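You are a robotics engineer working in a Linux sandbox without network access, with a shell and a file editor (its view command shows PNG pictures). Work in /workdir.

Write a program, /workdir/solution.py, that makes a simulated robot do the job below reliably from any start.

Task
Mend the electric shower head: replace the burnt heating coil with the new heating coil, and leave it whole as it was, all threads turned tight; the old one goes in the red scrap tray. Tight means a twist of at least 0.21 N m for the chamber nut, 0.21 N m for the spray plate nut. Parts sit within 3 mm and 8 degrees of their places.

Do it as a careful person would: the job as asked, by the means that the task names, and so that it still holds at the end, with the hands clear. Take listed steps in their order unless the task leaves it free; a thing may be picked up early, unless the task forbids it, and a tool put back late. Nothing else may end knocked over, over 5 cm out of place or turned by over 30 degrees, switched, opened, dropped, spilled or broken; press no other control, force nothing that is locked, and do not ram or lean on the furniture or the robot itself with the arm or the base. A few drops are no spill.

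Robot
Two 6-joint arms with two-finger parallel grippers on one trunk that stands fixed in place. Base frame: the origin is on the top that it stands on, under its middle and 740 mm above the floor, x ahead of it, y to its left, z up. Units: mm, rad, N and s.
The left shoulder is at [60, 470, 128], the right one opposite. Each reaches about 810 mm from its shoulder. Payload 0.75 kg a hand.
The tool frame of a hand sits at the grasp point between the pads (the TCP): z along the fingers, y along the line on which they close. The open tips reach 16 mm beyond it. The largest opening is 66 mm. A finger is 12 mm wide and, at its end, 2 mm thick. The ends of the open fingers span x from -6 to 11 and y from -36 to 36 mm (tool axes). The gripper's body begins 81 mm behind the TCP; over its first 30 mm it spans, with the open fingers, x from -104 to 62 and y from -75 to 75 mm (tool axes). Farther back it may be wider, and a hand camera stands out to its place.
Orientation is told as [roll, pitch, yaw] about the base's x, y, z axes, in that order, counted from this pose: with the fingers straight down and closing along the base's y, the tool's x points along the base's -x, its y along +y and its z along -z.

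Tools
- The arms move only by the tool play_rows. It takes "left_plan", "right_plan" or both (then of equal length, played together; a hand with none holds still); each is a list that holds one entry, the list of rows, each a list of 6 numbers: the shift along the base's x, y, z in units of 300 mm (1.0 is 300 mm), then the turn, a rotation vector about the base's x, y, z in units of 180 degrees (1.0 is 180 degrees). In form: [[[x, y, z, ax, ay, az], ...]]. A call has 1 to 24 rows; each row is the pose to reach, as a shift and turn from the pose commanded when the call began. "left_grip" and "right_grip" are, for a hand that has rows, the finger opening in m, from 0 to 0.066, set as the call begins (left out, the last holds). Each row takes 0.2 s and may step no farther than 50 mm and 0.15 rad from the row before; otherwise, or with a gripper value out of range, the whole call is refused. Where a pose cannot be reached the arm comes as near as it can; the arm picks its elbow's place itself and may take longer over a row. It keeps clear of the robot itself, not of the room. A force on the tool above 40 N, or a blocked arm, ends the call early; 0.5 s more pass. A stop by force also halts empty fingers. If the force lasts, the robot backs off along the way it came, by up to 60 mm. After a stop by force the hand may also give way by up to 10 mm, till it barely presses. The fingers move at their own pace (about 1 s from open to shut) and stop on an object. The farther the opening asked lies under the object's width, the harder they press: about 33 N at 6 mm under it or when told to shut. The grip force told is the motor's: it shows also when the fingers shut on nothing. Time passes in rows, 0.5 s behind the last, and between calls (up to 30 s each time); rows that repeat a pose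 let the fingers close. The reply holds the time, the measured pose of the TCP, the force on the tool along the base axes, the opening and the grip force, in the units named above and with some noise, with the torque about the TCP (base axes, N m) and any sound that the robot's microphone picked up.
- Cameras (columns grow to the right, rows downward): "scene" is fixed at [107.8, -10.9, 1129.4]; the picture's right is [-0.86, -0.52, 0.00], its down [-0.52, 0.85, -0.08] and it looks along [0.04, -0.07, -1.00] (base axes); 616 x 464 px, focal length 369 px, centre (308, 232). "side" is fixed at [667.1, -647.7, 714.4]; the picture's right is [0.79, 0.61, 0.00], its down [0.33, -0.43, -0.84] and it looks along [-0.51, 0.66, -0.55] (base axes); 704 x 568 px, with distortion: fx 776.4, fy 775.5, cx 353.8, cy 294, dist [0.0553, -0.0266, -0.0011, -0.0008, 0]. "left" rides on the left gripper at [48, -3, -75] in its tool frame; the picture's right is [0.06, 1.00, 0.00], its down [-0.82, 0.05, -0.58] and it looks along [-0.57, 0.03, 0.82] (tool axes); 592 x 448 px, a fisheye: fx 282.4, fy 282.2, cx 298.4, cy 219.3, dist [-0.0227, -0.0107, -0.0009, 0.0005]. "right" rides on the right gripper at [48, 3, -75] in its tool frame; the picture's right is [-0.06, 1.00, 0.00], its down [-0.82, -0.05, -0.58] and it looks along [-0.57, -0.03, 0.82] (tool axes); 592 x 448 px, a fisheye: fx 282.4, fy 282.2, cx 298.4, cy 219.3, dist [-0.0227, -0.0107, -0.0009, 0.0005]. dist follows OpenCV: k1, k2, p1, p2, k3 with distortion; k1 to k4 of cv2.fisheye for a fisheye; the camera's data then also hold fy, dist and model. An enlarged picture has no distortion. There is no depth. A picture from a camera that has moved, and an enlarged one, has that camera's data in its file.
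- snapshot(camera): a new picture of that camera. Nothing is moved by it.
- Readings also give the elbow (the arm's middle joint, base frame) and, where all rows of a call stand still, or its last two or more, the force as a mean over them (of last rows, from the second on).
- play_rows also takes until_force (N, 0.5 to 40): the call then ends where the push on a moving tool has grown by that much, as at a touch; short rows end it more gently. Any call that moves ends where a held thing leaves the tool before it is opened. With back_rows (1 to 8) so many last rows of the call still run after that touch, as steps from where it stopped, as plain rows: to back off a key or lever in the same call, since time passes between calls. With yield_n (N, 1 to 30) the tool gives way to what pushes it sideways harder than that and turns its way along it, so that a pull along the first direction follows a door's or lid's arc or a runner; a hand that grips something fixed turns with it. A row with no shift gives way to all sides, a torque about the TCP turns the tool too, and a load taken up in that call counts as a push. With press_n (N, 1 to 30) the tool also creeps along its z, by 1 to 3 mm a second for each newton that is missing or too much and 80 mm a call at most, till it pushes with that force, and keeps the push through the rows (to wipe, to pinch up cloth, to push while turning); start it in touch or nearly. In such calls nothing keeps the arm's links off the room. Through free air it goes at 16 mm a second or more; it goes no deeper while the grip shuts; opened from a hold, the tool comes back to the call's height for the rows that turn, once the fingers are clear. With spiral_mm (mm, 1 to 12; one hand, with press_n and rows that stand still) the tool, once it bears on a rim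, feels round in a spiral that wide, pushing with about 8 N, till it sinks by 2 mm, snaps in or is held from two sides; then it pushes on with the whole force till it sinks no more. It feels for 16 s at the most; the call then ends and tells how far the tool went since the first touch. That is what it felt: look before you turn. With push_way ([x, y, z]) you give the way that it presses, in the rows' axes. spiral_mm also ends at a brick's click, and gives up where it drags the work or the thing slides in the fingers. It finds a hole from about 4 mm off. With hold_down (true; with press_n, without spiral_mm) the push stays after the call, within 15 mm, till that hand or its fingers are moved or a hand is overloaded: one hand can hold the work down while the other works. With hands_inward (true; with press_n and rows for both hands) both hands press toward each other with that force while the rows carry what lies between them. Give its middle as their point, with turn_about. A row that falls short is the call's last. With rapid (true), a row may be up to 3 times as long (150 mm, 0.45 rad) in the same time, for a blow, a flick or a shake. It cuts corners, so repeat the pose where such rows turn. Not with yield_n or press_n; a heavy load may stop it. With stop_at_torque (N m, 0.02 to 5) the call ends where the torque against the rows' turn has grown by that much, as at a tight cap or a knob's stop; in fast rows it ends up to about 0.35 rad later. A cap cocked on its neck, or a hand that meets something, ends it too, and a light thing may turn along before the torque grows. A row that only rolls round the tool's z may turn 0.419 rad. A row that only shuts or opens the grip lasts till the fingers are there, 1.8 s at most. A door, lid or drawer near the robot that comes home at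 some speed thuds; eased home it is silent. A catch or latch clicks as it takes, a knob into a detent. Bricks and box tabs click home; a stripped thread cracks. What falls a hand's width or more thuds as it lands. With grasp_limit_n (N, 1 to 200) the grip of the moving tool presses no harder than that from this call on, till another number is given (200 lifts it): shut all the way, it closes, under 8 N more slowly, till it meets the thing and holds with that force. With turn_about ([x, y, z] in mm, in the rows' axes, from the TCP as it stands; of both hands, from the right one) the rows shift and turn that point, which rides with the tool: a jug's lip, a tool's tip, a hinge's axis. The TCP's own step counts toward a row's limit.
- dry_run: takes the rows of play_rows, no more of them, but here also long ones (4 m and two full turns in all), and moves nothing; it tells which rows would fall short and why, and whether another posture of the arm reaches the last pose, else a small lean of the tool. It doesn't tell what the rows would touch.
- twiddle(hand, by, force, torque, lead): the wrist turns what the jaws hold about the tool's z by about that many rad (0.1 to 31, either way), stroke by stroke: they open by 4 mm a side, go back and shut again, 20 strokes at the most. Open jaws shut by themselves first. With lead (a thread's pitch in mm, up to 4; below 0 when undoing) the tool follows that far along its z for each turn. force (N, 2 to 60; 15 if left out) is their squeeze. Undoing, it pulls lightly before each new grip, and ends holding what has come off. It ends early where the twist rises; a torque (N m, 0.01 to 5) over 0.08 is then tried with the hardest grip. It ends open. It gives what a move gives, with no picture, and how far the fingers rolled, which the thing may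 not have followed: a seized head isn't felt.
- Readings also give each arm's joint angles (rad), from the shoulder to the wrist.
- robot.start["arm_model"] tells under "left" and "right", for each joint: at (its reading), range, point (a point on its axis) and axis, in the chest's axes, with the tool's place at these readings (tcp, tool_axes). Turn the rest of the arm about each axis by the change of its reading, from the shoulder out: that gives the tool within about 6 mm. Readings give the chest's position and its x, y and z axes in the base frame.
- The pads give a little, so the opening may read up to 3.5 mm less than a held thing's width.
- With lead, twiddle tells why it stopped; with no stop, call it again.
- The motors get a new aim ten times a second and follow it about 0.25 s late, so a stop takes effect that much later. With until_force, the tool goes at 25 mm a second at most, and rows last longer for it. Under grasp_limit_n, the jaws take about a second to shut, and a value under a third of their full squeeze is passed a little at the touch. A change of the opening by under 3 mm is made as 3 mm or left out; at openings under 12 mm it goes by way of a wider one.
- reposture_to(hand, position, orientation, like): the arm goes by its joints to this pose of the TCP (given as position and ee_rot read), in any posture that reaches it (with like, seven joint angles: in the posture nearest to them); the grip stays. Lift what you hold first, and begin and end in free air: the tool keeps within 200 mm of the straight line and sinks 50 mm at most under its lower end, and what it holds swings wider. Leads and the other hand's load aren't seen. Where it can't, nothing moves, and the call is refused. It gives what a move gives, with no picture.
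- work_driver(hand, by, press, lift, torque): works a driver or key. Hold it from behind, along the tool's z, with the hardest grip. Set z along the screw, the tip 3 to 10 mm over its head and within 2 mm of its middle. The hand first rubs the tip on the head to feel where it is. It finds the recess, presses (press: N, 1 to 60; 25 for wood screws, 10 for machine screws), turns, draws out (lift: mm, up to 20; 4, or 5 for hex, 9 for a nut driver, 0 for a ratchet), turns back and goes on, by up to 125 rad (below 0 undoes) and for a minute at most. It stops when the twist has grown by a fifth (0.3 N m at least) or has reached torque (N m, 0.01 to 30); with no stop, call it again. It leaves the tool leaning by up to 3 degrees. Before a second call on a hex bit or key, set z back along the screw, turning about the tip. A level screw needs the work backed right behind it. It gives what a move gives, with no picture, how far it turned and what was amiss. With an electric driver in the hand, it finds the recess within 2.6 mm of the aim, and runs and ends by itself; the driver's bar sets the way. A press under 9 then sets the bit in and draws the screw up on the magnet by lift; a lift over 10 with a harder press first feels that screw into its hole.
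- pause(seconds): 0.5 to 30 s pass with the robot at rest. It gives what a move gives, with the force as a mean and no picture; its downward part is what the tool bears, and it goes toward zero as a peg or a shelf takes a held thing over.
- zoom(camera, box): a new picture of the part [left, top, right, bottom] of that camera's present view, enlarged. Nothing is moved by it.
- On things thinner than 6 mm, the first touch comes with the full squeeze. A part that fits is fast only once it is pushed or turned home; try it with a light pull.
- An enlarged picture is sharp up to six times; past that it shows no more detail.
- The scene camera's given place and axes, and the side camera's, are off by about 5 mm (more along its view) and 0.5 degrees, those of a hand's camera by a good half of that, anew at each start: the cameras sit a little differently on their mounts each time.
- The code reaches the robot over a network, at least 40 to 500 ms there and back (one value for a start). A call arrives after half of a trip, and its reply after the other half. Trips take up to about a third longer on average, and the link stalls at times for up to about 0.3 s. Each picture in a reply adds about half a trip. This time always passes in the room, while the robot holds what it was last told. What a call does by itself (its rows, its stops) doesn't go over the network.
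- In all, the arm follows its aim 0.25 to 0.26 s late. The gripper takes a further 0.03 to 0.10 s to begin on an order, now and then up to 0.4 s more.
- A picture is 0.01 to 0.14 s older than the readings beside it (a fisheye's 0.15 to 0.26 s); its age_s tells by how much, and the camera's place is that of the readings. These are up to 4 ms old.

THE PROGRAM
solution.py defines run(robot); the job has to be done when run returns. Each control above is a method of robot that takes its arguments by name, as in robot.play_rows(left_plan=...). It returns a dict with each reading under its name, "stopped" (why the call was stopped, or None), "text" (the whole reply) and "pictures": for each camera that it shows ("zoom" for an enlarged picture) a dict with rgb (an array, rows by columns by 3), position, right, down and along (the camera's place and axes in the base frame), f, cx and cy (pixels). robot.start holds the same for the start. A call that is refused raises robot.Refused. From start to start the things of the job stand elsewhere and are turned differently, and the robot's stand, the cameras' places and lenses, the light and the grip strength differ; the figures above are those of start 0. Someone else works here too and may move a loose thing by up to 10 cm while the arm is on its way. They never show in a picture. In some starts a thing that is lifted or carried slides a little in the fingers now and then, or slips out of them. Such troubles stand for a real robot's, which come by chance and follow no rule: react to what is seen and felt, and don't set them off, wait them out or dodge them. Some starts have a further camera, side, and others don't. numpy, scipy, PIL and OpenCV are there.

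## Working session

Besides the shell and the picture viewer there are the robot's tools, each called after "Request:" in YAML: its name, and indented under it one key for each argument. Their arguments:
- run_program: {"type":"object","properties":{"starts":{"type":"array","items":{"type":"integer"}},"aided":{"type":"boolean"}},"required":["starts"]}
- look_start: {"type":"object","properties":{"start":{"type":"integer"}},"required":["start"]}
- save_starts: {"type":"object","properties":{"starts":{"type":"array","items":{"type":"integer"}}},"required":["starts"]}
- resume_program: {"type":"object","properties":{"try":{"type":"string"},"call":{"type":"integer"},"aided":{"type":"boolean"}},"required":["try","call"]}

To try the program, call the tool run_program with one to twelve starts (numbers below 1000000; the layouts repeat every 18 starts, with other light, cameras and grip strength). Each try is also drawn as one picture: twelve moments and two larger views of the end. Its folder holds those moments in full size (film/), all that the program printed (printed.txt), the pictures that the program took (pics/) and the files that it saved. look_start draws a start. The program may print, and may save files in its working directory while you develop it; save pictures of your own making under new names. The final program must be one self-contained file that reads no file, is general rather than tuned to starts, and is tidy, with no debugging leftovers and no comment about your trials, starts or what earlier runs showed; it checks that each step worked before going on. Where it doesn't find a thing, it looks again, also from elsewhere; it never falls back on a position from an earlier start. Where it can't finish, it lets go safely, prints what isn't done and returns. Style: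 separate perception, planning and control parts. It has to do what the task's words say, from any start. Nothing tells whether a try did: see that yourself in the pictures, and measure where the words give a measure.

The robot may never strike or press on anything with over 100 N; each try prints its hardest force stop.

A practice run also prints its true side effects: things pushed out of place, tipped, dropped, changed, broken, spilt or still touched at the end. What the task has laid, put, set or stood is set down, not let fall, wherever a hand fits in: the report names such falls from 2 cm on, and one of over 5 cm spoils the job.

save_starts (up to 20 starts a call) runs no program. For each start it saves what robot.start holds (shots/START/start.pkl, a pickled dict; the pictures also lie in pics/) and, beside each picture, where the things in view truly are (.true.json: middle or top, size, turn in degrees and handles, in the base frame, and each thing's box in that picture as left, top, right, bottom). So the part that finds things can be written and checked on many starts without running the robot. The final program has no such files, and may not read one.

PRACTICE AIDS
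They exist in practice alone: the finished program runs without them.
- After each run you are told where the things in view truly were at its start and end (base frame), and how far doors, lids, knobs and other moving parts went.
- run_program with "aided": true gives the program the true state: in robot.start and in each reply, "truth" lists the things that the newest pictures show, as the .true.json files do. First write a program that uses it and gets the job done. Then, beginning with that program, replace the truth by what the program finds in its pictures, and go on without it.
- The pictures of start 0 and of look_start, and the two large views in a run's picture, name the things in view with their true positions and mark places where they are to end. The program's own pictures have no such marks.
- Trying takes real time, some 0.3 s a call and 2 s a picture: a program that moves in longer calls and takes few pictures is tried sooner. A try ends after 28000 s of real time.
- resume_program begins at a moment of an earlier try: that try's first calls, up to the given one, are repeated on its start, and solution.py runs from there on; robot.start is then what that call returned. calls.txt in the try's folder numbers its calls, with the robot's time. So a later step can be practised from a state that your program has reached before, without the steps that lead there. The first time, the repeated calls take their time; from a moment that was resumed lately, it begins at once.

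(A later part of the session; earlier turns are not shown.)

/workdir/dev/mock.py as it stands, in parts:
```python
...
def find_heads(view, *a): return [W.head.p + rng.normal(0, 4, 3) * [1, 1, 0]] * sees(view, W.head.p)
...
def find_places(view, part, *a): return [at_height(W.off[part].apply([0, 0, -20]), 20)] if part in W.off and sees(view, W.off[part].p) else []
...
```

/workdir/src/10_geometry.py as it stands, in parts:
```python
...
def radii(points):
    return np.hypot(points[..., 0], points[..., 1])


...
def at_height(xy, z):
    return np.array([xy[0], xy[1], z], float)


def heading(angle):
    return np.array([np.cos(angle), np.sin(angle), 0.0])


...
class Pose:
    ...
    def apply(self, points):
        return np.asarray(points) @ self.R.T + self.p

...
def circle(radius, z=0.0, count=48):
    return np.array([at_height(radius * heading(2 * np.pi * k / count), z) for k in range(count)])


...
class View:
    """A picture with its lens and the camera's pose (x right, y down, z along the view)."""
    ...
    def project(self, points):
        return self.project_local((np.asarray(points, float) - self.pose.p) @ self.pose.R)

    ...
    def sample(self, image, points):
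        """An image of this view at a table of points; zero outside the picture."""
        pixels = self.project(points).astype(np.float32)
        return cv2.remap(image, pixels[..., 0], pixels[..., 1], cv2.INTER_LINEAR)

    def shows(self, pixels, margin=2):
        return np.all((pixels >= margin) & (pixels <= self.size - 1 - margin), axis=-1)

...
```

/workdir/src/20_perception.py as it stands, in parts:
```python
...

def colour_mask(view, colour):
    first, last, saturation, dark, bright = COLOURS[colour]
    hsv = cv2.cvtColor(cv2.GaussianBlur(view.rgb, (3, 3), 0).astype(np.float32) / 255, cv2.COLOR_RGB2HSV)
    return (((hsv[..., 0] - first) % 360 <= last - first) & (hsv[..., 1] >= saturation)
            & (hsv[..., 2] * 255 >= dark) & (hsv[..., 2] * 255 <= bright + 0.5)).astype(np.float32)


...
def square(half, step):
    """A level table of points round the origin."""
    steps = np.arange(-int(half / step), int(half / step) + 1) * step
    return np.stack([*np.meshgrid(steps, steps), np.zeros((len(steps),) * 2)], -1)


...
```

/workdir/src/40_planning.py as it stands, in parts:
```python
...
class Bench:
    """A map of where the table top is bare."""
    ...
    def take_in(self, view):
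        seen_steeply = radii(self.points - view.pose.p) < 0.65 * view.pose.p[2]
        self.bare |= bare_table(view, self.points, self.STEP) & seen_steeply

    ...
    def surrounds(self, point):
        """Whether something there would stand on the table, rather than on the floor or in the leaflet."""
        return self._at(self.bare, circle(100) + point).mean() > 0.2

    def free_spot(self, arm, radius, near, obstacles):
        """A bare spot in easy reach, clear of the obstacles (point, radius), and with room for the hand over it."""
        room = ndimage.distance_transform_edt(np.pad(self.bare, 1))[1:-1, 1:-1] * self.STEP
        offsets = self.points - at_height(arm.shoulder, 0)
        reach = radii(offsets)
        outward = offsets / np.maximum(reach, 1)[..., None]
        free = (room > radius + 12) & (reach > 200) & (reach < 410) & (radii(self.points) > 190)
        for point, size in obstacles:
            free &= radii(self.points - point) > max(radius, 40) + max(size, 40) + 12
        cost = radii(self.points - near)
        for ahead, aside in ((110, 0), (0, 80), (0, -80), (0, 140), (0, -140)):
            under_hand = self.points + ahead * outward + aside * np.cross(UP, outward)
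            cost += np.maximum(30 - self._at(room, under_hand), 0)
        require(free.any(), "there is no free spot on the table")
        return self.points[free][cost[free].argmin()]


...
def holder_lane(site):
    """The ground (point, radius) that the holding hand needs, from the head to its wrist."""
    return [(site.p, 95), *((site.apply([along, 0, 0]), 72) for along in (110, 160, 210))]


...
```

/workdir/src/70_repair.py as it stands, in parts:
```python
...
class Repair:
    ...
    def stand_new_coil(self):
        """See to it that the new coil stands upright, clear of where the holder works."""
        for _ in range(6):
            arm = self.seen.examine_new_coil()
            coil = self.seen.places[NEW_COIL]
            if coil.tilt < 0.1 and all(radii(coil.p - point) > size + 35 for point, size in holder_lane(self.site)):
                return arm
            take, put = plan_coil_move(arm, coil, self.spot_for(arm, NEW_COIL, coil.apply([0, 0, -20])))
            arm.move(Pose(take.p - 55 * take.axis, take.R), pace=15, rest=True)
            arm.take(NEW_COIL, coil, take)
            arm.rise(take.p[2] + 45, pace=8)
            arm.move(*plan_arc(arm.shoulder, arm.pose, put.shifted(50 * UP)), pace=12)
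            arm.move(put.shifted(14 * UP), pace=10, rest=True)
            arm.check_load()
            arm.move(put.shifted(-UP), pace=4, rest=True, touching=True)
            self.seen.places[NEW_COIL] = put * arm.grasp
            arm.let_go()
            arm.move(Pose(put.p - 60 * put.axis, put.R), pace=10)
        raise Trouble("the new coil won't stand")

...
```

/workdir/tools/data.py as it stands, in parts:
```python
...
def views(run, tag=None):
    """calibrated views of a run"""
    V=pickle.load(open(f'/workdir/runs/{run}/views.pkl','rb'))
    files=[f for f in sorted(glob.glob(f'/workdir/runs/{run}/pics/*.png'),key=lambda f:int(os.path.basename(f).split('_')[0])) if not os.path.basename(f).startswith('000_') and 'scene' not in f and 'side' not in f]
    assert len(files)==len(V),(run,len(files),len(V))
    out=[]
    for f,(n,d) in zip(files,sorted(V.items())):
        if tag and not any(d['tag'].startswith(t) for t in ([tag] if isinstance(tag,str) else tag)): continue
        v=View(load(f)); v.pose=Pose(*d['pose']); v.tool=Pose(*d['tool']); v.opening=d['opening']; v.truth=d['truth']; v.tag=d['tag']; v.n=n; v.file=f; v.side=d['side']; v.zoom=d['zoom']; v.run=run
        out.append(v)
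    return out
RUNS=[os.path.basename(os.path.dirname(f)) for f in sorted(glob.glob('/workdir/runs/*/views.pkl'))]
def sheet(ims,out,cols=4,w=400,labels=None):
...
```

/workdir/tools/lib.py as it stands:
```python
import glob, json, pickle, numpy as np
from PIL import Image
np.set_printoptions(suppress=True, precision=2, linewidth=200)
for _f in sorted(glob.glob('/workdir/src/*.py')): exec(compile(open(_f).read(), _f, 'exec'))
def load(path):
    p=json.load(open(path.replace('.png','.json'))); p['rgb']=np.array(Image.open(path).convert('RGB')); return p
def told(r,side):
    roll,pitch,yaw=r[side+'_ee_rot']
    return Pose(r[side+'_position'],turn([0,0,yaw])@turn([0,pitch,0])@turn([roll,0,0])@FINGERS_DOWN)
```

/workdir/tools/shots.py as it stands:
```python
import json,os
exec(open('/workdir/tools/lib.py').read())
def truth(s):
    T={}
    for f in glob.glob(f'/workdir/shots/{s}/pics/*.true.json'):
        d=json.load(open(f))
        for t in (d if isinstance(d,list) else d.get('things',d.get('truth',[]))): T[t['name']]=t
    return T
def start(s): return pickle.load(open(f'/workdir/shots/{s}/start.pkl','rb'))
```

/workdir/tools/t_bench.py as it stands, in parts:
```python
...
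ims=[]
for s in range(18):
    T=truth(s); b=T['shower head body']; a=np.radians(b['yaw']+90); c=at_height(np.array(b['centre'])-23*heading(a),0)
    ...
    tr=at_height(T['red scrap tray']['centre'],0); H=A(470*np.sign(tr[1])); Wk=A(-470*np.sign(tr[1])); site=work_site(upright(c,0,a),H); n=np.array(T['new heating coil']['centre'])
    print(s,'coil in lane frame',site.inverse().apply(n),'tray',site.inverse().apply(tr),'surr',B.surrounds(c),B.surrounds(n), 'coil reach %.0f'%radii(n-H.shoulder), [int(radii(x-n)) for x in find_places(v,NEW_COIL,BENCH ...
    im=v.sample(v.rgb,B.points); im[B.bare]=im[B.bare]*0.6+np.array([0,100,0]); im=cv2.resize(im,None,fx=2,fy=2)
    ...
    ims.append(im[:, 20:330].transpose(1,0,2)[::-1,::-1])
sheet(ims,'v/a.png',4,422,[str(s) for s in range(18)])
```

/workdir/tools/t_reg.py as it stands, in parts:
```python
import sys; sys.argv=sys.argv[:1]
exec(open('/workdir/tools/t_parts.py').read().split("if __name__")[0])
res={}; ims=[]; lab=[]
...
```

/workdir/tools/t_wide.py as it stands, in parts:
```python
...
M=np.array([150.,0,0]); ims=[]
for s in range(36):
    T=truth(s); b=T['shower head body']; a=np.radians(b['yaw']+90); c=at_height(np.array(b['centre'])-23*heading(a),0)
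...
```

View /workdir/v/a.png

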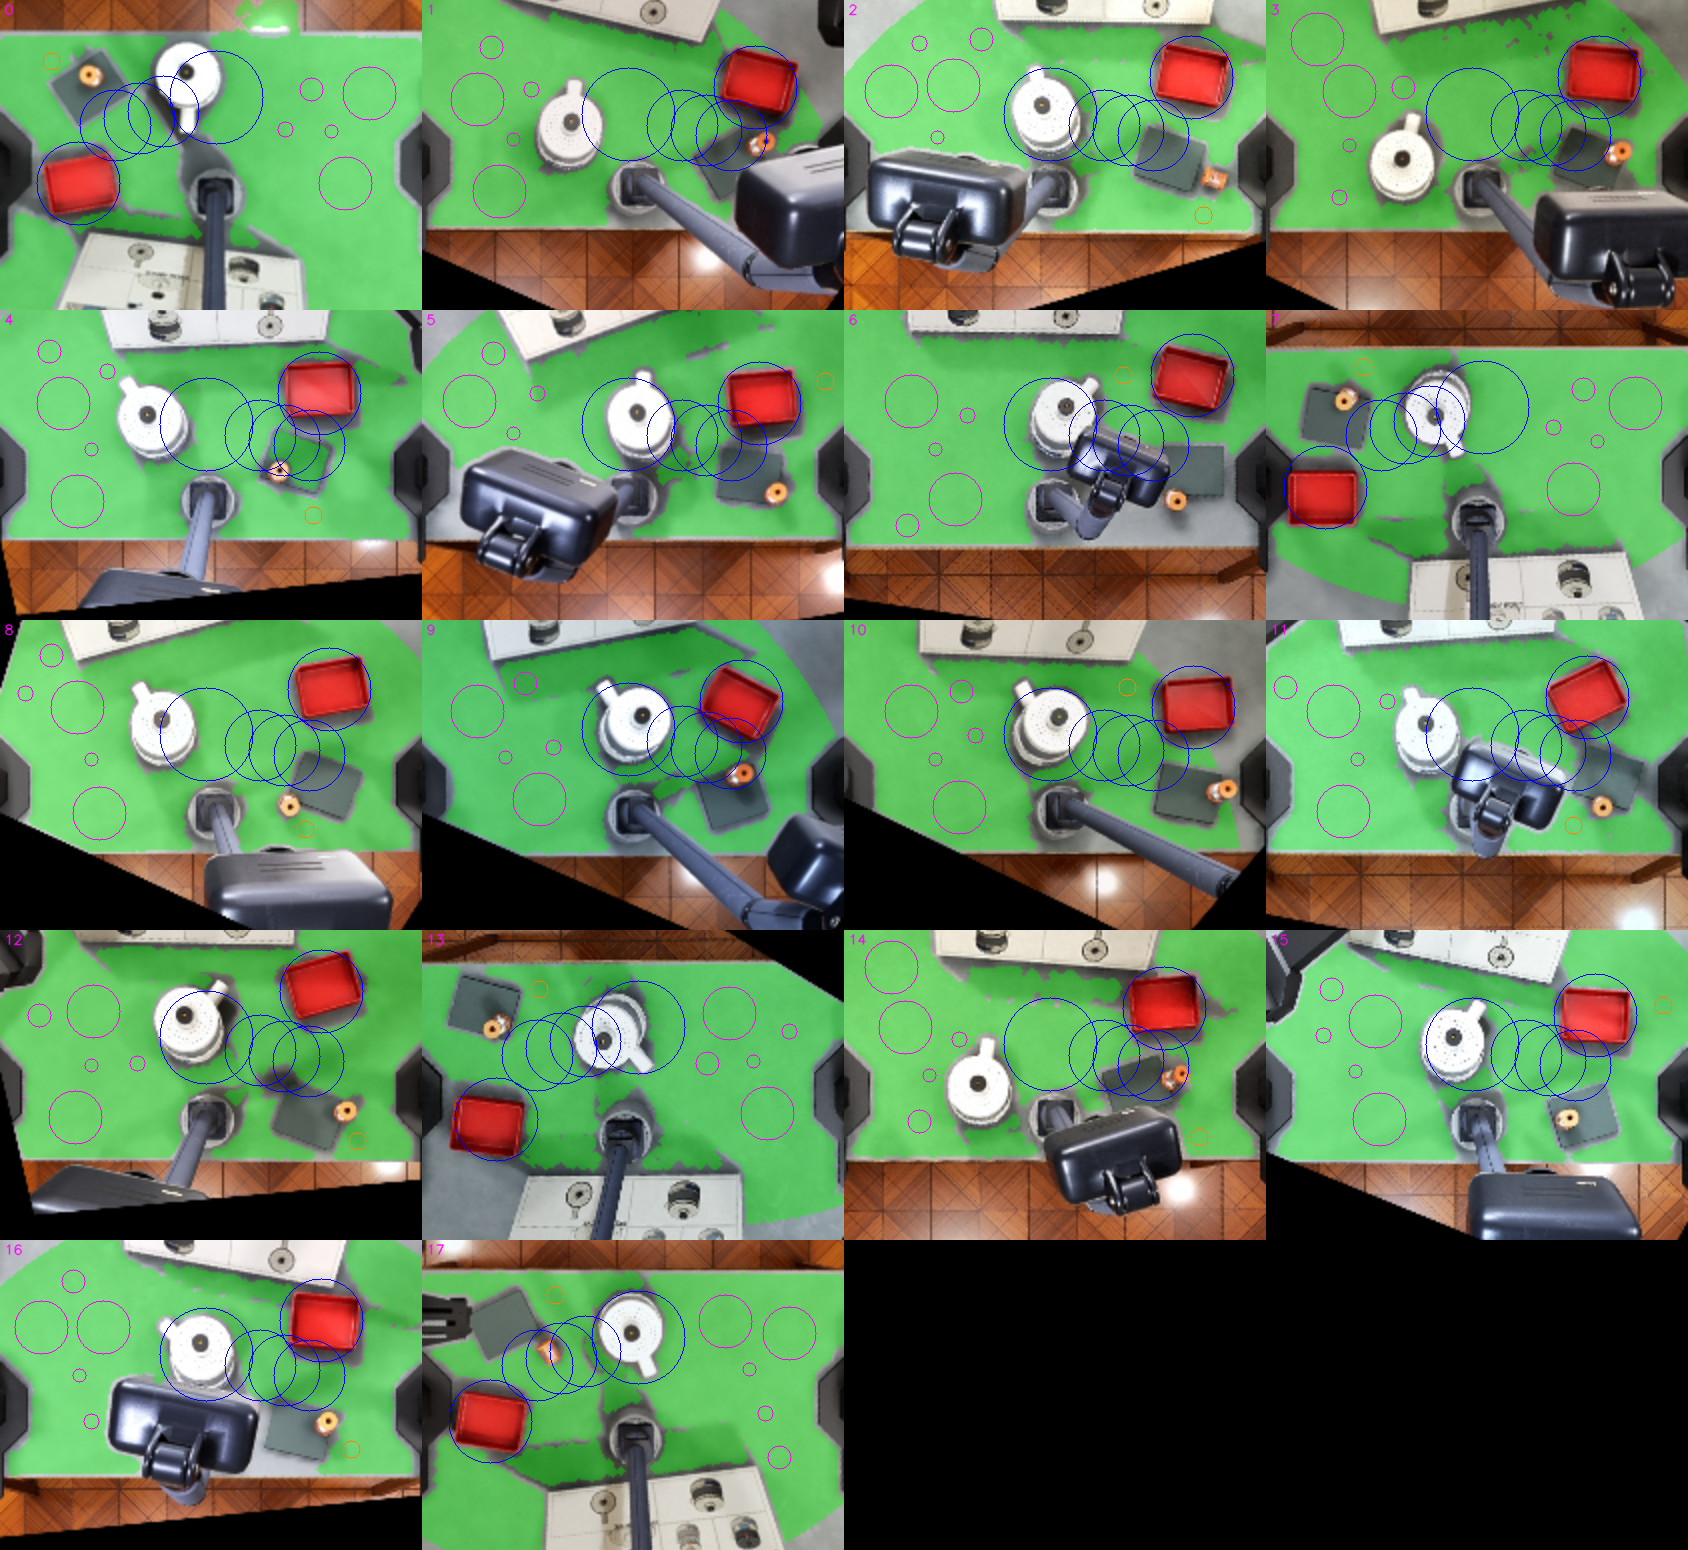

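```bash
cd /workdir && cat > tools/ed.py <<'E'
def sub(f,a,b,n=1):
    f={'G':'10_geometry','T':'15_parts','P':'20_perception','C':'30_calibration','N':'40_planning','A':'50_arm','L':'60_lookout','R':'70_repair'}.get(f,f)
    f=f if '/' in f else f'/workdir/src/{f}.py'
    s=open(f).read(); assert s.count(a)>=1,(f,a)
    if n==1: assert s.count(a)==1,(f,a,s.count(a))
    open(f,'w').write(s.replace(a,b))
E
python3 - <<'E'
exec(open('/workdir/tools/ed.py').read())
sub('N','''    return [(site.p, 95), *((site.apply([along, 0, 0]), 72) for along in (110, 160, 210))]''','''    return [(site.p, 95), *((site.apply([along, across, 0]), 45) for along in (115, 165) for across in (-35, 35))]''')
sub('N','''self._at(self.bare, circle(100) + point).mean() > 0.2''','''self._at(self.bare, np.vstack([circle(radius) for radius in (70, 110, 150)]) + point).mean() > 0.15''')
sub('N','''(reach > 200) & (reach < 410) & (radii(self.points) > 190)''','''(reach > 190) & (reach < 430) & (radii(self.points) > 180)''')
sub('R','''> size + 35 for point''','''> size + 25 for point''')
sub('/workdir/tools/t_bench.py','range(18):','range(36):')
sub('/workdir/tools/t_bench.py',"if B.surrounds(x)]","if B.surrounds(x) and radii(x-c)>70 and 120<min(radii(x-H.shoulder),radii(x-Wk.shoulder))<500], [int(radii(x-c)) for x in find_heads(v,BENCH_MIDDLE,380) if B.surrounds(x)], 'LANE'*any(radii(n-p)<r+25 for p,r in holder_lane(site))")
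sub('/workdir/tools/t_bench.py',"sheet(ims,'v/a.png',4,422,[str(s) for s in range(18)])","sheet(ims[18:],'v/a.png',5,340,[str(s) for s in range(18,36)])")
E
python3 tools/t_bench.py | sed -E 's/tray \[[^]]*\]//'
```

```text
0 coil in lane frame [ 233.53 -104.12   29.  ]  surr True True coil reach 285 [7] [11, 443] 
1 coil in lane frame [261.39 -19.09  29.  ]  surr True True coil reach 230 [9] [1, 371, 337] 
  no spot for the coil
2 coil in lane frame [346.64 -60.57  17.  ]  surr True True coil reach 156 [5] [5, 293] 
3 coil in lane frame [291.65 -27.09  29.  ]  surr True True coil reach 200 [468, 4, 369] [6, 442, 361] 
  no spot for the coil
4 coil in lane frame [163.53 -69.1   29.  ]  surr True True coil reach 334 [3] [1, 245] LANE
5 coil in lane frame [315.27 -86.52  29.  ]  surr True True coil reach 195 [10] [2, 310, 324] 
  no spot for spreader bowl
6 coil in lane frame [275.91 -93.7   25.  ]  surr True False coil reach 234 [] [18, 361, 214] 
7 coil in lane frame [ 244.12 -107.09   29.  ]  surr True True coil reach 276 [16] [5, 518, 447] 
8 coil in lane frame [ 184.82 -107.57   25.  ]  surr True True coil reach 324 [3] [10] 
9 coil in lane frame [235.9  -35.93  29.  ]  surr True True coil reach 259 [9] [17, 320, 256] 
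  no spot for the coil
10 coil in lane frame [341.46 -50.42  29.  ]  surr True True coil reach 157 [7] [6, 306] 
11 coil in lane frame [284.31 -89.9   25.  ]  surr True True coil reach 225 [5] [10] 
12 coil in lane frame [300.2  -86.95  29.  ]  surr True True coil reach 212 [3, 605] [6, 260] 
13 coil in lane frame [245.81 -82.64  29.  ]  surr True True coil reach 266 [16] [4, 425] 
14 coil in lane frame [259.27 -23.62  25.  ]  surr True True coil reach 232 [5] [5, 355] 
15 coil in lane frame [ 214.23 -106.55   29.  ]  surr True True coil reach 296 [6] [11, 197] 
16 coil in lane frame [256.41 -83.46  29.  ]  surr True True coil reach 248 [10] [13, 305] 
17 coil in lane frame [181.4  -19.85  17.  ]  surr True True coil reach 318 [6, 317] [10, 422] LANE
18 coil in lane frame [ 233.53 -104.12   29.  ]  surr True True coil reach 285 [10] [15, 432] 
19 coil in lane frame [261.39 -19.09  29.  ]  surr True True coil reach 230 [12] [11, 324] 
20 coil in lane frame [346.64 -60.57  17.  ]  surr True True coil reach 156 [9] [5, 279] 
21 coil in lane frame [291.65 -27.09  29.  ]  surr True True coil reach 200 [13] [16, 349, 383] 
22 coil in lane frame [163.53 -69.1   29.  ]  surr True True coil reach 334 [3] [6, 236, 247] LANE
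23 coil in lane frame [315.27 -86.52  29.  ]  surr True True coil reach 195 [7] [7, 321, 310] 
24 coil in lane frame [275.91 -93.7   25.  ]  surr True True coil reach 234 [2] [8, 363, 269] 
25 coil in lane frame [ 244.12 -107.09   29.  ]  surr True True coil reach 276 [8] [8, 496] 
26 coil in lane frame [ 184.82 -107.57   25.  ]  surr True True coil reach 324 [6] [8, 299, 230] 
  no spot for spreader bowl
27 coil in lane frame [235.9  -35.93  29.  ]  surr True True coil reach 259 [6] [12] 
  no spot for spreader bowl
  no spot for chamber
28 coil in lane frame [341.46 -50.42  29.  ]  surr True True coil reach 157 [619, 8, 663] [10, 294] 
  no spot for spreader bowl
29 coil in lane frame [284.31 -89.9   25.  ]  surr True True coil reach 225 [9] [11, 305, 368] 
30 coil in lane frame [300.2  -86.95  29.  ]  surr True True coil reach 212 [1] [7] 
31 coil in lane frame [245.81 -82.64  29.  ]  surr True True coil reach 266 [4] [5, 424] 
32 coil in lane frame [259.27 -23.62  25.  ]  surr True True coil reach 232 [337, 457, 549] [8, 355] 
33 coil in lane frame [ 214.23 -106.55   29.  ]  surr True True coil reach 296 [2] [7, 203] 
34 coil in lane frame [256.41 -83.46  29.  ]  surr True True coil reach 248 [10] [7, 320] 
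  no spot for the coil
35 coil in lane frame [181.4  -19.85  17.  ]  surr True True coil reach 318 [3] [9, 417] LANE
```

```bash
cd /workdir && sed -i "s/v.tool=Pose(\*d\['tool'\])/v.tool=Pose(*d['tool'])/" tools/data.py && cat > tools/t_cand.py <<'E'
exec(open('/workdir/tools/shots.py').read()); exec(open('/workdir/tools/data.py').read().split('\n',1)[1])
SC=[]
_p=peaks
def peaks(score, points, apart, least):
    rows, columns = np.nonzero((score == ndimage.maximum_filter(score, apart)) & (score > least))
    SC[:]=sorted(score[rows,columns])[::-1]; return _p(score,points,apart,least)
def gap(B,p,R=160):
    rings=np.stack([circle(r,0,72) for r in np.arange(30,R+1,10)],1)+p
    b=np.nonzero(B._at(B.bare,rings).sum(1)>=2)[0]
    return 360 if len(b)<2 else 5*np.diff(np.r_[b,b[0]+72]).max()
ims=[];lab=[]
def go(name,v,B,c,n):
    H=find_heads(v,BENCH_MIDDLE,380)
    print(name,'heads',[(int(radii(x-c)),round(float(s),2),gap(B,x)) for x,s in zip(H,SC)],end=' ')
    C=[x for x in find_places(v,NEW_COIL,BENCH_MIDDLE,BENCH_HALF) if radii(x-c)>70 and 120<min(radii(x-[60,470,0]),radii(x-[60,-470,0]))<500 and gap(B,x)<300]
    print('coil',[(int(radii(x-n)),gap(B,x)) for x in C])
    for x in C:
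        ims.append(v.sample(v.rgb,square(80,1)+x)); lab.append('%s %d %d'%(name[-12:],radii(x-n),gap(B,x)))
for s in range(36):
    T=truth(s); b=T['shower head body']; a=np.radians(b['yaw']+90); c=at_height(np.array(b['centre'])-23*heading(a),0)
    v=View(load(f'shots/{s}/pics/000_scene.png')); B=Bench(); B.take_in(v); n=np.array(T['new heating coil']['centre'])
    go(str(s),v,B,c,n)
for r in RUNS:
  for v in views(r,'overview'):
    s=int(r.split('start')[1]); T=truth(s); b=T['shower head body']; a=np.radians(b['yaw']+90); c=at_height(np.array(b['centre'])-23*heading(a),0)
    B=Bench(); B.take_in(View(load(f'shots/{s}/pics/000_scene.png'))); B.take_in(v); go(r+v.side[0],v,B,c,np.array(T['new heating coil']['centre']))
keep=[i for i,l in enumerate(lab) if int(l.split()[1])>25 or int(l.split()[2])>150]
sheet([ims[i] for i in keep],'v/a.png',9,160,[lab[i] for i in keep])
E
python3 tools/t_cand.py | sed 's/np.int64//g'; ls runs/*/pics | grep -c zoom
```

```text
0 heads [(11, 0.99, (70)), (443, 0.28, (195)), (391, 0.27, (245))] coil [(7, (15))]
1 heads [(1, 0.86, (5)), (371, 0.49, (230)), (337, 0.42, (255))] coil [(9, (110))]
2 heads [(5, 0.88, (65)), (293, 0.37, (210)), (324, 0.34, (280))] coil [(5, (75))]
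3 heads [(6, 0.95, (5)), (442, 0.34, (255)), (361, 0.32, (165))] coil [(468, (175)), (4, (110)), (369, (215))]
4 heads [(1, 0.96, (5)), (245, 0.29, (245))] coil [(3, (5))]
5 heads [(2, 0.99, (60)), (310, 0.44, (260)), (324, 0.35, (200))] coil [(10, (50))]
6 heads [(18, 0.95, (115)), (361, 0.43, (170)), (214, 0.39, (235))] coil []
7 heads [(5, 0.88, (15)), (518, 0.38, (255)), (447, 0.26, (260))] coil [(16, (25))]
8 heads [(10, 0.8, (5))] coil [(3, (25))]
9 heads [(17, 0.96, (5)), (320, 0.4, (150)), (256, 0.34, (250))] coil [(9, (15))]
10 heads [(6, 0.95, (5)), (229, 0.43, (255)), (306, 0.39, (165))] coil [(7, (135))]
11 heads [(10, 0.89, (75))] coil [(5, (35))]
12 heads [(6, 0.93, (5)), (260, 0.24, (250))] coil [(3, (35)), (605, (165))]
13 heads [(4, 0.9, (5)), (425, 0.29, (200)), (386, 0.23, (290))] coil [(16, (25))]
14 heads [(5, 0.98, (30)), (355, 0.44, (165)), (381, 0.41, (260))] coil [(5, (80))]
15 heads [(11, 0.92, (5)), (197, 0.24, (210))] coil [(6, (20))]
16 heads [(13, 0.97, (135)), (275, 0.44, (275)), (305, 0.4, (235))] coil [(10, (110))]
17 heads [(10, 0.95, (15)), (422, 0.39, (170)), (387, 0.31, (245))] coil [(6, (50)), (317, (180)), (377, (215))]
18 heads [(15, 0.84, (10)), (386, 0.37, (250)), (432, 0.34, (175))] coil [(10, (5))]
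19 heads [(11, 0.94, (5)), (324, 0.39, (255)), (314, 0.32, (255))] coil [(12, (90))]
20 heads [(5, 0.94, (55)), (316, 0.38, (255)), (279, 0.37, (145))] coil [(9, (80))]
21 heads [(16, 0.91, (20)), (349, 0.47, (170)), (383, 0.39, (250))] coil [(13, (5))]
22 heads [(6, 0.92, (5)), (236, 0.47, (175)), (247, 0.32, (245))] coil [(3, (40))]
23 heads [(7, 0.9, (50)), (321, 0.47, (185)), (310, 0.44, (250))] coil [(7, (35))]
24 heads [(8, 0.88, (40)), (363, 0.44, (165)), (269, 0.44, (255))] coil [(2, (55))]
25 heads [(8, 0.88, (35)), (496, 0.44, (260)), (428, 0.29, (280))] coil [(8, (45))]
26 heads [(8, 0.89, (70)), (299, 0.55, (260)), (230, 0.26, (200))] coil [(6, (30))]
27 heads [(12, 0.94, (5))] coil [(6, (5))]
28 heads [(10, 0.95, (55)), (313, 0.38, 360), (294, 0.38, (195))] coil [(619, (195)), (8, (85)), (663, (155))]
29 heads [(11, 0.95, (5)), (305, 0.38, (245)), (368, 0.23, (15))] coil [(9, (15))]
30 heads [(7, 0.85, (5))] coil [(1, (40))]
31 heads [(5, 0.94, (35)), (424, 0.44, (160)), (388, 0.34, (285))] coil [(4, (25))]
32 heads [(8, 0.95, (15)), (380, 0.43, (260)), (355, 0.38, (160))] coil [(337, (20)), (457, (170)), (205, (270)), (549, (185)), (219, (290))]
33 heads [(7, 0.93, (55)), (361, 0.47, (295)), (203, 0.25, (210))] coil [(2, (25))]
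34 heads [(7, 0.9, (70)), (282, 0.47, (310)), (320, 0.44, (215))] coil [(10, (220))]
35 heads [(9, 0.96, (10)), (417, 0.27, (160)), (385, 0.21, (275))] coil [(3, (45))]
023_start0l heads [(240, 0.41, (5)), (74, 0.35, (40)), (349, 0.33, (5))] coil [(0, (5))]
023_start0r heads [(253, 0.7, (15)), (84, 0.29, (90))] coil []
023_start2l heads [(25, 0.35, (45)), (307, 0.23, (265)), (138, 0.23, (10))] coil []
023_start2r heads [(27, 0.49, (50)), (145, 0.24, (190))] coil [(10, (75))]
023_start3l heads [(186, 0.58, (5)), (576, 0.29, (275))] coil []
023_start3r heads [(177, 0.56, (5)), (25, 0.23, (5)), (459, 0.21, (5))] coil [(255, (5)), (4, (5))]
023_start4l heads [(257, 0.42, (5)), (79, 0.31, (5))] coil []
023_start4r heads [(88, 0.43, (70)), (80, 0.23, (55))] coil [(5, (5))]
023_start8l heads [(72, 0.29, (5))] coil []
023_start8r heads [(81, 0.46, (45)), (228, 0.24, (160)), (99, 0.22, (60))] coil [(2, (25))]
024_start0l heads [(244, 0.38, (5)), (70, 0.38, (40)), (352, 0.28, (5))] coil [(2, (5))]
024_start0r heads [(256, 0.71, (15)), (84, 0.32, (90)), (262, 0.25, (20))] coil []
024_start1l heads [(141, 0.32, (5)), (459, 0.2, (330))] coil []
024_start1r heads [(128, 0.42, (45)), (35, 0.23, (20))] coil [(3, (20))]
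024_start3l heads [(186, 0.58, (5)), (578, 0.29, (280))] coil []
024_start3r heads [(179, 0.59, (5)), (459, 0.22, (5)), (32, 0.2, (5))] coil [(248, (5)), (4, (10))]
024_start5l heads [(37, 0.48, (45))] coil []
024_start5r heads [(45, 0.46, (40)), (175, 0.24, (185))] coil [(1, (40))]
680
```

View /workdir/v/a.png

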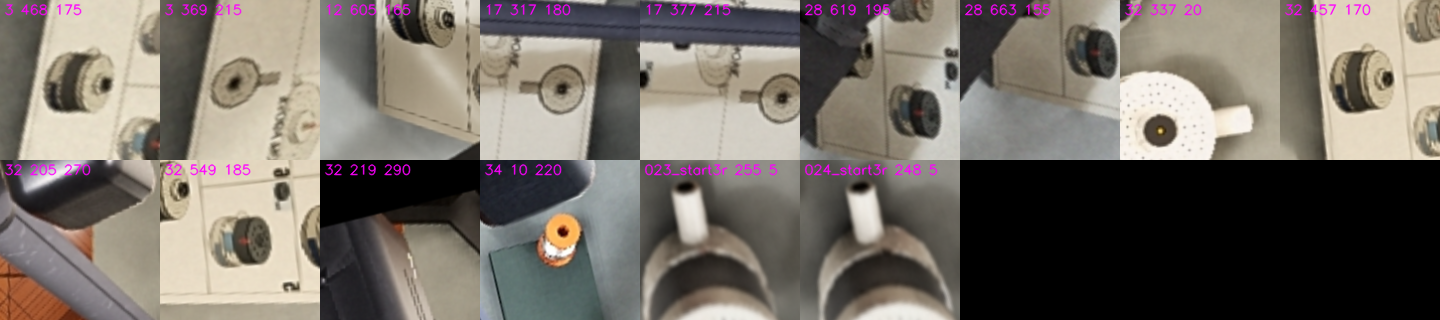

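```bash
cd /workdir && cat > tools/t_sat.py <<'E'
exec(open('/workdir/tools/shots.py').read()); exec(open('/workdir/tools/data.py').read().split('\n',1)[1])
VS=[]
for s in range(36):
    T=truth(s); VS.append((str(s),View(load(f'shots/{s}/pics/000_scene.png')),np.array(T['new heating coil']['centre'])))
for r in RUNS:
  for v in views(r,'overview'):
    n=np.array(truth(int(r.split('start')[1]))['new heating coil']['centre'])
    if v.shows(v.project(n)): VS.append((r[2:]+v.side[0],v,n))
for sat in (0.22,0.3,0.36,0.42,0.5):
    COLOURS['orange']=(10,62,sat,70,255); miss=[];false=0
    for name,v,n in VS:
        d=[radii(x-n) for x in find_places(v,NEW_COIL,BENCH_MIDDLE,BENCH_HALF) if 120<min(radii(x-[60,470,0]),radii(x-[60,-470,0]))<500]
        false+=sum(x>25 for x in d)
        if not any(x<=25 for x in d): miss.append(name)
    print(sat,'false',false,'miss',miss)
sheet([v.sample(v.rgb,square(60,1)+n) for _,v,n in VS],'v/a.png',13,120,[x[0] for x in VS])
E
python3 tools/t_sat.py
```

```text
0.22 false 18 miss ['32', '3_start0r', '3_start2l', '3_start3l', '3_start4l', '3_start8l', '4_start0r', '4_start1l', '4_start3l', '4_start5l']
0.3 false 4 miss ['3_start0r', '3_start2l', '3_start3l', '4_start0r', '4_start1l', '4_start3l', '4_start5l']
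0.36 false 3 miss ['15', '3_start0r', '3_start2l', '3_start3l', '4_start0r', '4_start1l', '4_start3l', '4_start5l']
0.42 false 5 miss ['4', '15', '26', '3_start0l', '3_start0r', '3_start2l', '3_start3l', '3_start4l', '4_start0l', '4_start0r', '4_start3l', '4_start5l']
0.5 false 8 miss ['0', '4', '7', '8', '11', '13', '15', '16', '18', '26', '3_start0l', '3_start0r', '3_start2l', '3_start3l', '3_start4l', '3_start8l', '4_start0l', '4_start0r', '4_start1l', '4_start3l', '4_start5l']
```

View /workdir/v/a.png

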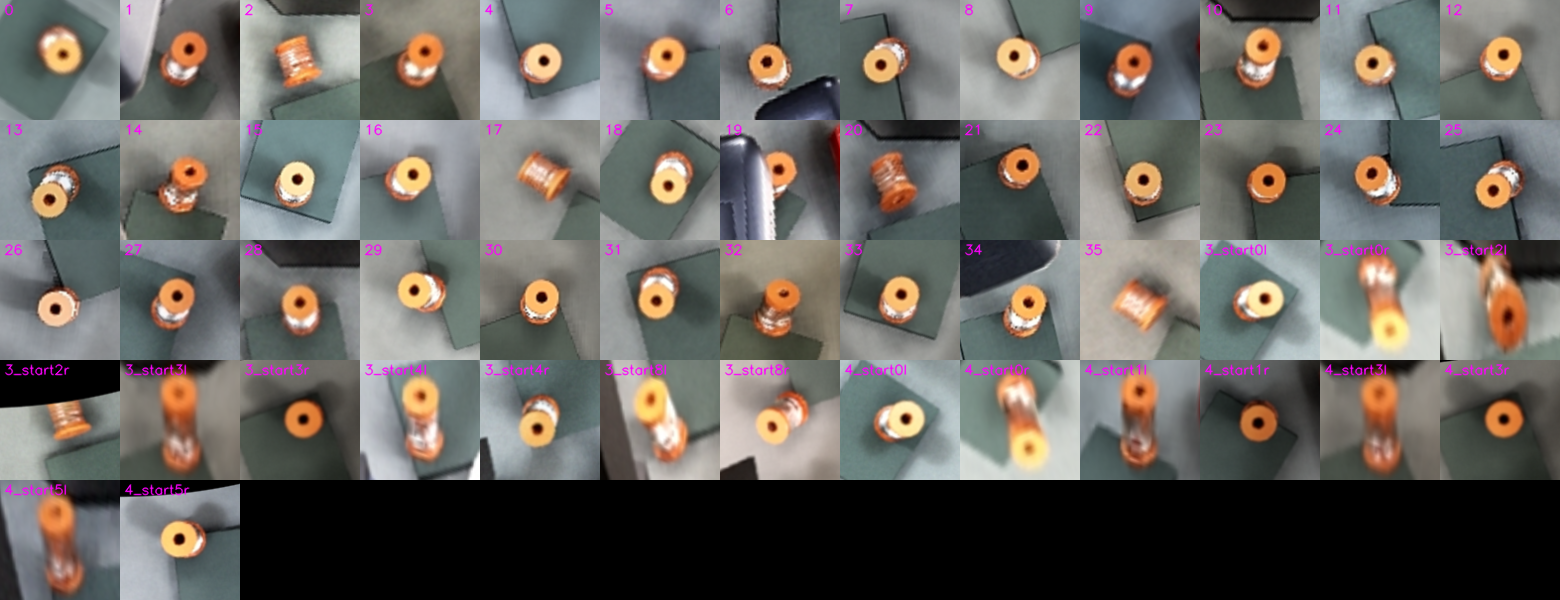

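```bash
cd /workdir && cat tools/t_parts.py tools/t_coil.py
```

```text
exec(open('/workdir/tools/data.py').read())
import sys,time
NAMES={'spray plate nut':PLATE_NUT,'spray plate':PLATE,'spreader bowl':BOWL,'chamber nut':CHAMBER_NUT,'heating chamber':CHAMBER,'burnt heating coil':OLD_COIL,'new heating coil':NEW_COIL}
def cases():
    for r in RUNS:
        for v in views(r,['nut','on head','table','in hand','coil','bare','lifted']):
            kind=[k for k in ['nut','on head','table','in hand','coil','bare','lifted'] if v.tag.startswith(k)][0]
            name=v.tag[len(kind)+1:]
            if kind=='coil' or name=='old': name='burnt heating coil'
            if kind=='bare': name='shower head body'
            t=v.truth.get(name)
            if t is None: continue
            part=NAMES.get(name,BODY); c=np.array(t['centre'],float)
            c=at_height(c-23*heading(np.radians(t['yaw']+90)),BODY.top) if part is BODY else c+UP*part.height/2
            yield v,{'nut':'on head','coil':'on head','lifted':'in hand'}.get(kind,kind),part,c,t
def draw(v,part,pose,col=(0,255,0)):
    im=v.rgb.copy()
    if pose is not None:
        P=part.holes.points if part.holes else np.vstack([circle(r,z,60) for r,z in part.edges])
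        for p in v.project(pose.apply(P)): cv2.circle(im,tuple((p*16).round().astype(int)),20,col,-1,cv2.LINE_AA,4)
    return im
if __name__=='__main__':
    rng=np.random.default_rng(0); res={}; bad=[]
    for v,kind,part,c,t in cases():
        if len(sys.argv)>1 and part.name!=sys.argv[1]: continue
        if t['tilt']>2: continue
        g=Pose(c+np.r_[rng.uniform(-4,4,2),0]); t0=time.time(); v.share=v.votes=0
        pose=find_part(v,part,g,12,4 if kind=='in hand' else 0,0.03 if kind=='in hand' else 0.005)
        if pose is None: bad.append((v,part,None)); print('MISS',v.run,v.n,v.tag,v.share,v.votes); continue
        res.setdefault((part.name,kind,v.zoom),[]).append([*(pose.p-c),np.degrees(pose.tilt),v.share,v.votes,time.time()-t0])
    for k,a in sorted(res.items()):
        a=np.array(a); print(k,len(a),'mean',a.mean(0),'sd',a.std(0)[:4],'min',a.min(0)[4:6])
    if bad: sheet([draw(*b) for b in bad[:20]],'v/a.png',5,360,[b[0].run[4:]+b[0].tag for b in bad[:20]])
exec(open('/workdir/tools/data.py').read())
import time
for r in RUNS:
    V=views(r,'new coil'); t=V[0].truth['new heating coil']; c=np.array(t['centre'])
    for pair in ((0,1),(1,2)):
        t0=time.time(); vs=[V[i] for i in pair]; p=fit_coil(vs,at_height(c+[4,-3,0],22))
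        print(r,pair,p and (p.p-20*p.axis-c,round(np.degrees(p.tilt),1),round(np.degrees(bearing(p.axis)))),t['tilt'],vs[0].fits,'%.1f'%(time.time()-t0))
for r in RUNS:
    V=views(r,'survey'); out=[]
    for vs in (V[:7],V[7:],V[:1],views(r,'pipe bearing'),views(r,'pipe')[:1],views(r,'bare')[:1],views(r,'coil')[:1]):
        if not vs: continue
        b=vs[-1].truth['shower head body']; a=np.radians(b['yaw']+90); c=at_height(np.array(b['centre'])-23*heading(a),0)
        p=find_pipe(vs,c); out.append('%s %s'%(p and round(np.degrees(wrap(p-a))),vs[-1].score))
    print(r,' | '.join(out))
for r in RUNS[5:]:
    out=[]
    for v in views(r,['on head','nut chamber','coil','bare']):
        part={'on head spray plate':PLATE,'on head spreader bowl':BOWL,'nut chamber nut':CHAMBER_NUT,'on head chamber nut':CHAMBER_NUT,'on head heating chamber':CHAMBER,'coil':OLD_COIL,'bare':BODY,'on head new heating coil':NEW_COIL}.get(v.tag)
        if not part or (r=='024_start0' and v.n>340): continue
        b=v.truth['shower head body']; a=np.radians(b['yaw']+90); c=at_height(np.array(b['centre'])-23*heading(a),0)
        p=find_part(v,part,Pose(c+UP*part.top),10); tip=find_tip(v,at_height(p.p,128))
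        out.append('%s %s z%.1f'%(part.name[:9],None if tip is None else (tip-p.p)[:2].round(1),p.p[2]-part.top))
    print(r,'; '.join(out))
```

```bash
cd /workdir && python3 - <<'E'
exec(open('/workdir/tools/ed.py').read())
sub('/workdir/tools/t_parts.py',"; v.share=v.votes=0","; v.share=v.votes=0")
s=open('/workdir/tools/t_coil.py').read().split("for r in RUNS:\n    V=views(r,'survey')")[0].replace("vs[0].fits,","").replace("V=views(r,'new coil');","V=views(r,'new coil')\n    if not V: continue\n   ")
open('/workdir/tools/t_coil.py','w').write(s)
E
python3 tools/t_parts.py > /tmp/before.txt; python3 tools/t_coil.py >> /tmp/before.txt
python3 - <<'E'
exec(open('/workdir/tools/ed.py').read())
sub('P','''def colour_mask(view, colour):
    first, last, saturation, dark, bright = COLOURS[colour]
    hsv = cv2.cvtColor(cv2.GaussianBlur(view.rgb, (3, 3), 0).astype(np.float32) / 255, cv2.COLOR_RGB2HSV)
''','''def without_warm_cast(rgb):
    """A picture (0 to 1) whose greys are made neutral, if the light has tinged them orange."""
    greys = rgb[(rgb.min(-1) > 0.7 * rgb.max(-1)) & (rgb.max(-1) < 0.95) & (rgb.max(-1) > 0.2)]
    cast = np.median(greys[:, :1] / greys, 0) if len(greys) else np.ones(3)
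    return np.minimum(rgb * np.maximum(cast, 1), 1).astype(np.float32)


def colour_mask(view, colour):
    first, last, saturation, dark, bright = COLOURS[colour]
    hsv = cv2.cvtColor(without_warm_cast(cv2.GaussianBlur(view.rgb, (3, 3), 0) / 255), cv2.COLOR_RGB2HSV)
''')
sub('N','''        return self._at(self.bare, np.vstack([circle(radius) for radius in (70, 110, 150)]) + point).mean() > 0.15''','''        spokes = np.array([circle(radius, 0, 72) for radius in range(30, 161, 10)]) + point
        bare = np.nonzero(self._at(self.bare, spokes).sum(0) >= 2)[0] * 5
        return len(bare) > 0 and np.diff(bare, append=bare[0] + 360).max() < 140''')
sub('N','''"""Whether something there would stand on the table, rather than on the floor or in the leaflet."""''','''"""Whether bare table lies on all sides of a point, as it doesn't for the floor or the leaflet's pictures."""''')
E
python3 tools/t_parts.py > /tmp/after.txt; python3 tools/t_coil.py >> /tmp/after.txt; cut -c1-150 /tmp/after.txt; diff /tmp/before.txt /tmp/after.txt | grep -c . ; grep -c MISS /tmp/before.txt; python3 tools/t_sat.py; python3 tools/t_wide.py 2>&1 | head -36 | grep -v "tray [0-9]* coil \[[0-9]*\] pipe -\?[0-9] "
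```

```text
MISS 023_start4 222 table spreader bowl 0 0
('body', 'bare', True) 6 mean [ 0.55 -0.17  0.21  0.16  0.    0.    0.02] sd [0.19 0.44 0.29 0.05] min [0. 0.]
('burnt coil', 'in hand', False) 2 mean [ 0.59  0.06 -1.46  2.55  0.    0.    0.08] sd [0.44 0.36 0.36 0.21] min [0. 0.]
('burnt coil', 'on head', True) 8 mean [-0.01 -0.44  0.24  0.27  0.    0.    0.08] sd [0.6  1.   0.63 0.05] min [0. 0.]
('chamber', 'in hand', False) 4 mean [ 0.04 -0.69 -0.93  1.44  0.    0.    0.09] sd [0.78 0.62 0.33 1.06] min [0. 0.]
('chamber', 'in hand', True) 6 mean [-0.1   0.   -0.73  1.05  0.    0.    0.1 ] sd [0.85 0.53 0.22 0.27] min [0. 0.]
('chamber', 'on head', True) 6 mean [ 0.08 -0.19  0.06  0.23  0.    0.    0.08] sd [0.85 0.4  0.27 0.09] min [0. 0.]
('chamber', 'table', True) 6 mean [-0.38  0.29 -0.03  0.12  0.    0.    0.09] sd [1.08 0.3  0.26 0.02] min [0. 0.]
('chamber nut', 'in hand', False) 4 mean [-0.25 -0.16 -0.95  1.87  0.    0.    0.08] sd [0.54 0.3  0.36 0.4 ] min [0. 0.]
('chamber nut', 'in hand', True) 6 mean [-0.11 -0.28 -0.88  1.56  0.    0.    0.1 ] sd [0.79 0.72 0.72 0.37] min [0. 0.]
('chamber nut', 'on head', True) 6 mean [-0.36 -0.04  0.44  0.05  0.    0.    0.08] sd [0.69 0.31 0.49 0.04] min [0. 0.]
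('chamber nut', 'table', True) 6 mean [-0.65 -0.46 -0.33  0.12  0.    0.    0.09] sd [0.67 1.38 1.46 0.08] min [0. 0.]
('new coil', 'in hand', True) 3 mean [ 0.47  0.29 -1.08  2.36  0.    0.    0.1 ] sd [3.11 0.81 0.38 0.28] min [0. 0.]
('new coil', 'on head', True) 3 mean [ 0.61 -0.42  0.46  0.18  0.    0.    0.09] sd [0.48 0.54 0.58 0.08] min [0. 0.]
('new coil', 'table', True) 3 mean [ 0.46 -0.04  0.76  0.22  0.    0.    0.09] sd [3.42 0.81 1.13 0.05] min [0. 0.]
('spray plate', 'in hand', False) 8 mean [ 0.04 -0.18 -0.29  0.56  0.    0.    0.03] sd [0.47 0.36 0.21 0.21] min [0. 0.]
('spray plate', 'in hand', True) 10 mean [-0.21 -0.23 -0.1   0.36  0.    0.    0.03] sd [1.17 0.65 0.38 0.17] min [0. 0.]
('spray plate', 'on head', True) 10 mean [ 0.25 -0.09  0.02  0.17  0.    0.    0.03] sd [0.78 0.41 0.28 0.08] min [0. 0.]
('spray plate', 'table', True) 11 mean [-0.99  0.12  0.11  0.13  0.    0.    0.03] sd [1.36 0.68 0.36 0.06] min [0. 0.]
('spray plate nut', 'in hand', False) 8 mean [ 0.05 -0.18 -1.07  1.04  0.    0.    0.08] sd [0.75 0.36 0.65 0.74] min [0. 0.]
('spray plate nut', 'in hand', True) 10 mean [-0.63 -0.37 -0.62  1.88  0.    0.    0.1 ] sd [1.96 0.9  1.75 0.57] min [0. 0.]
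('spray plate nut', 'on head', True) 10 mean [0.04 0.49 0.13 0.08 0.   0.   0.08] sd [0.67 0.61 0.48 0.04] min [0. 0.]
('spray plate nut', 'table', True) 11 mean [-1.59 -0.14  0.32  0.2   0.    0.    0.09] sd [2.04 0.8  1.51 0.05] min [0. 0.]
('spreader bowl', 'in hand', False) 8 mean [ 0.13 -0.24  0.15  0.52  0.    0.    0.02] sd [0.52 0.48 0.36 0.15] min [0. 0.]
('spreader bowl', 'in hand', True) 11 mean [-0.06 -0.12  0.49  0.52  0.    0.    0.02] sd [0.99 0.38 0.4  0.6 ] min [0. 0.]
('spreader bowl', 'on head', True) 10 mean [ 0.01 -0.02  0.01  0.36  0.    0.    0.02] sd [0.67 0.43 0.3  0.39] min [0. 0.]
('spreader bowl', 'table', True) 10 mean [-0.94 -0.11 -0.33  0.47  0.    0.    0.02] sd [1.58 0.63 0.41 0.38] min [0. 0.]
023_start0 (0, 1) (array([-2.  ,  0.86, -0.65]), np.float64(1.3), 14) 0 0.3
023_start0 (1, 2) (array([-1.95,  0.68, -0.23]), np.float64(0.5), 11) 0 0.3
023_start2 (0, 1) (array([ 8.76, -5.07, -0.7 ]), np.float64(89.1), -107) 93 0.3
023_start2 (1, 2) (array([ 8.57, -4.53, -1.61]), np.float64(91.6), -108) 93 0.3
023_start3 (0, 1) (array([ 4.59, -1.19, -0.4 ]), np.float64(1.0), 170) 0 0.3
023_start3 (1, 2) (array([ 4.74, -1.22,  0.13]), np.float64(0.2), -114) 0 0.2
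023_start4 (0, 1) (array([-0.91,  0.31, -0.4 ]), np.float64(0.7), 168) 0 0.3
023_start4 (1, 2) (array([-0.98,  0.42, -0.8 ]), np.float64(0.4), 111) 0 0.3
023_start8 (0, 1) (array([ 1.89, -1.52, -0.31]), np.float64(19.9), 160) 19 0.3
023_start8 (1, 2) (array([ 1.86, -1.47, -0.2 ]), np.float64(20.0), 160) 19 0.3
024_start0 (0, 1) (array([-1.65,  0.91, -0.72]), np.float64(1.1), 11) 0 0.3
024_start0 (1, 2) (array([-1.59,  0.68, -0.27]), np.float64(0.4), 10) 0 0.2
024_start1 (0, 1) (array([-1.9 ,  0.14,  1.71]), np.float64(0.6), -154) 0 0.3
024_start1 (1, 2) (array([-1.83,  0.09,  1.73]), np.float64(0.4), -150) 0 0.3
024_start3 (0, 1) (array([ 5.55, -0.85, -0.37]), np.float64(0.9), 169) 0 0.2
024_start3 (1, 2) (array([ 5.48, -0.82, -0.58]), np.float64(0.2), -172) 0 0.3
024_start5 (0, 1) (array([ 3.97, -2.12,  1.58]), np.float64(0.1), 148) 0 0.3
024_start5 (1, 2) (array([ 3.85, -1.84,  1.29]), np.float64(0.1), 144) 0 0.3
86
1
0.22 false 5 miss ['3_start0r', '3_start2l', '3_start3l', '3_start4l', '4_start0r', '4_start1l', '4_start3l', '4_start5l']
0.3 false 3 miss ['3_start0r', '3_start2l', '3_start3l', '4_start0r', '4_start1l', '4_start3l', '4_start5l']
0.36 false 4 miss ['15', '3_start2l', '3_start3l', '3_start8l', '4_start0r', '4_start1l', '4_start3l', '4_start5l']
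0.42 false 6 miss ['4', '15', '26', '3_start0l', '3_start0r', '3_start2l', '3_start3l', '3_start4l', '4_start0l', '4_start0r', '4_start3l', '4_start5l']
0.5 false 10 miss ['0', '4', '7', '8', '11', '13', '15', '16', '18', '26', '35', '3_start0l', '3_start0r', '3_start2l', '3_start3l', '3_start4l', '3_start8l', '3_start8r', '4_start0l', '4_start0r', '4_start1l', '4_start3l', '4_start5l']
1 [1, 371, 337] tray 1 coil [9, 462] pipe 0 0.2
5 [2, 310, 324] tray 2 coil [10] pipe 0.0 0.2
10 [6, 229, 306] tray 7 coil [7, 519] pipe -3 0.2
12 [6, 260] tray 3 coil [4, 591] pipe 3 0.2
14 [5, 355, 381] tray 6 coil [4, 452] pipe 0 0.2
15 [11, 197] tray 11 coil [6, 492] pipe 0 0.2
16 [13, 275, 305] tray 14 coil [10, 512] pipe 0 0.2
17 [10, 422, 387] tray 10 coil [7, 322] pipe -3 0.2
23 [7, 321, 310] tray 3 coil [7] pipe None 0.2
28 [10, 313, 294] tray 13 coil [583, 619, 8, 663, 493] pipe -1 0.2
29 [11, 305, 368] tray 7 coil [9, 641] pipe 1 0.2
32 [8, 380, 355] tray 11 coil [6, 437] pipe 1 0.2
33 [7, 361, 203] tray 3 coil [2, 501, 547] pipe 4 0.2
34 [7, 282, 320] tray 11 coil [10, 517] pipe 1 0.2
```

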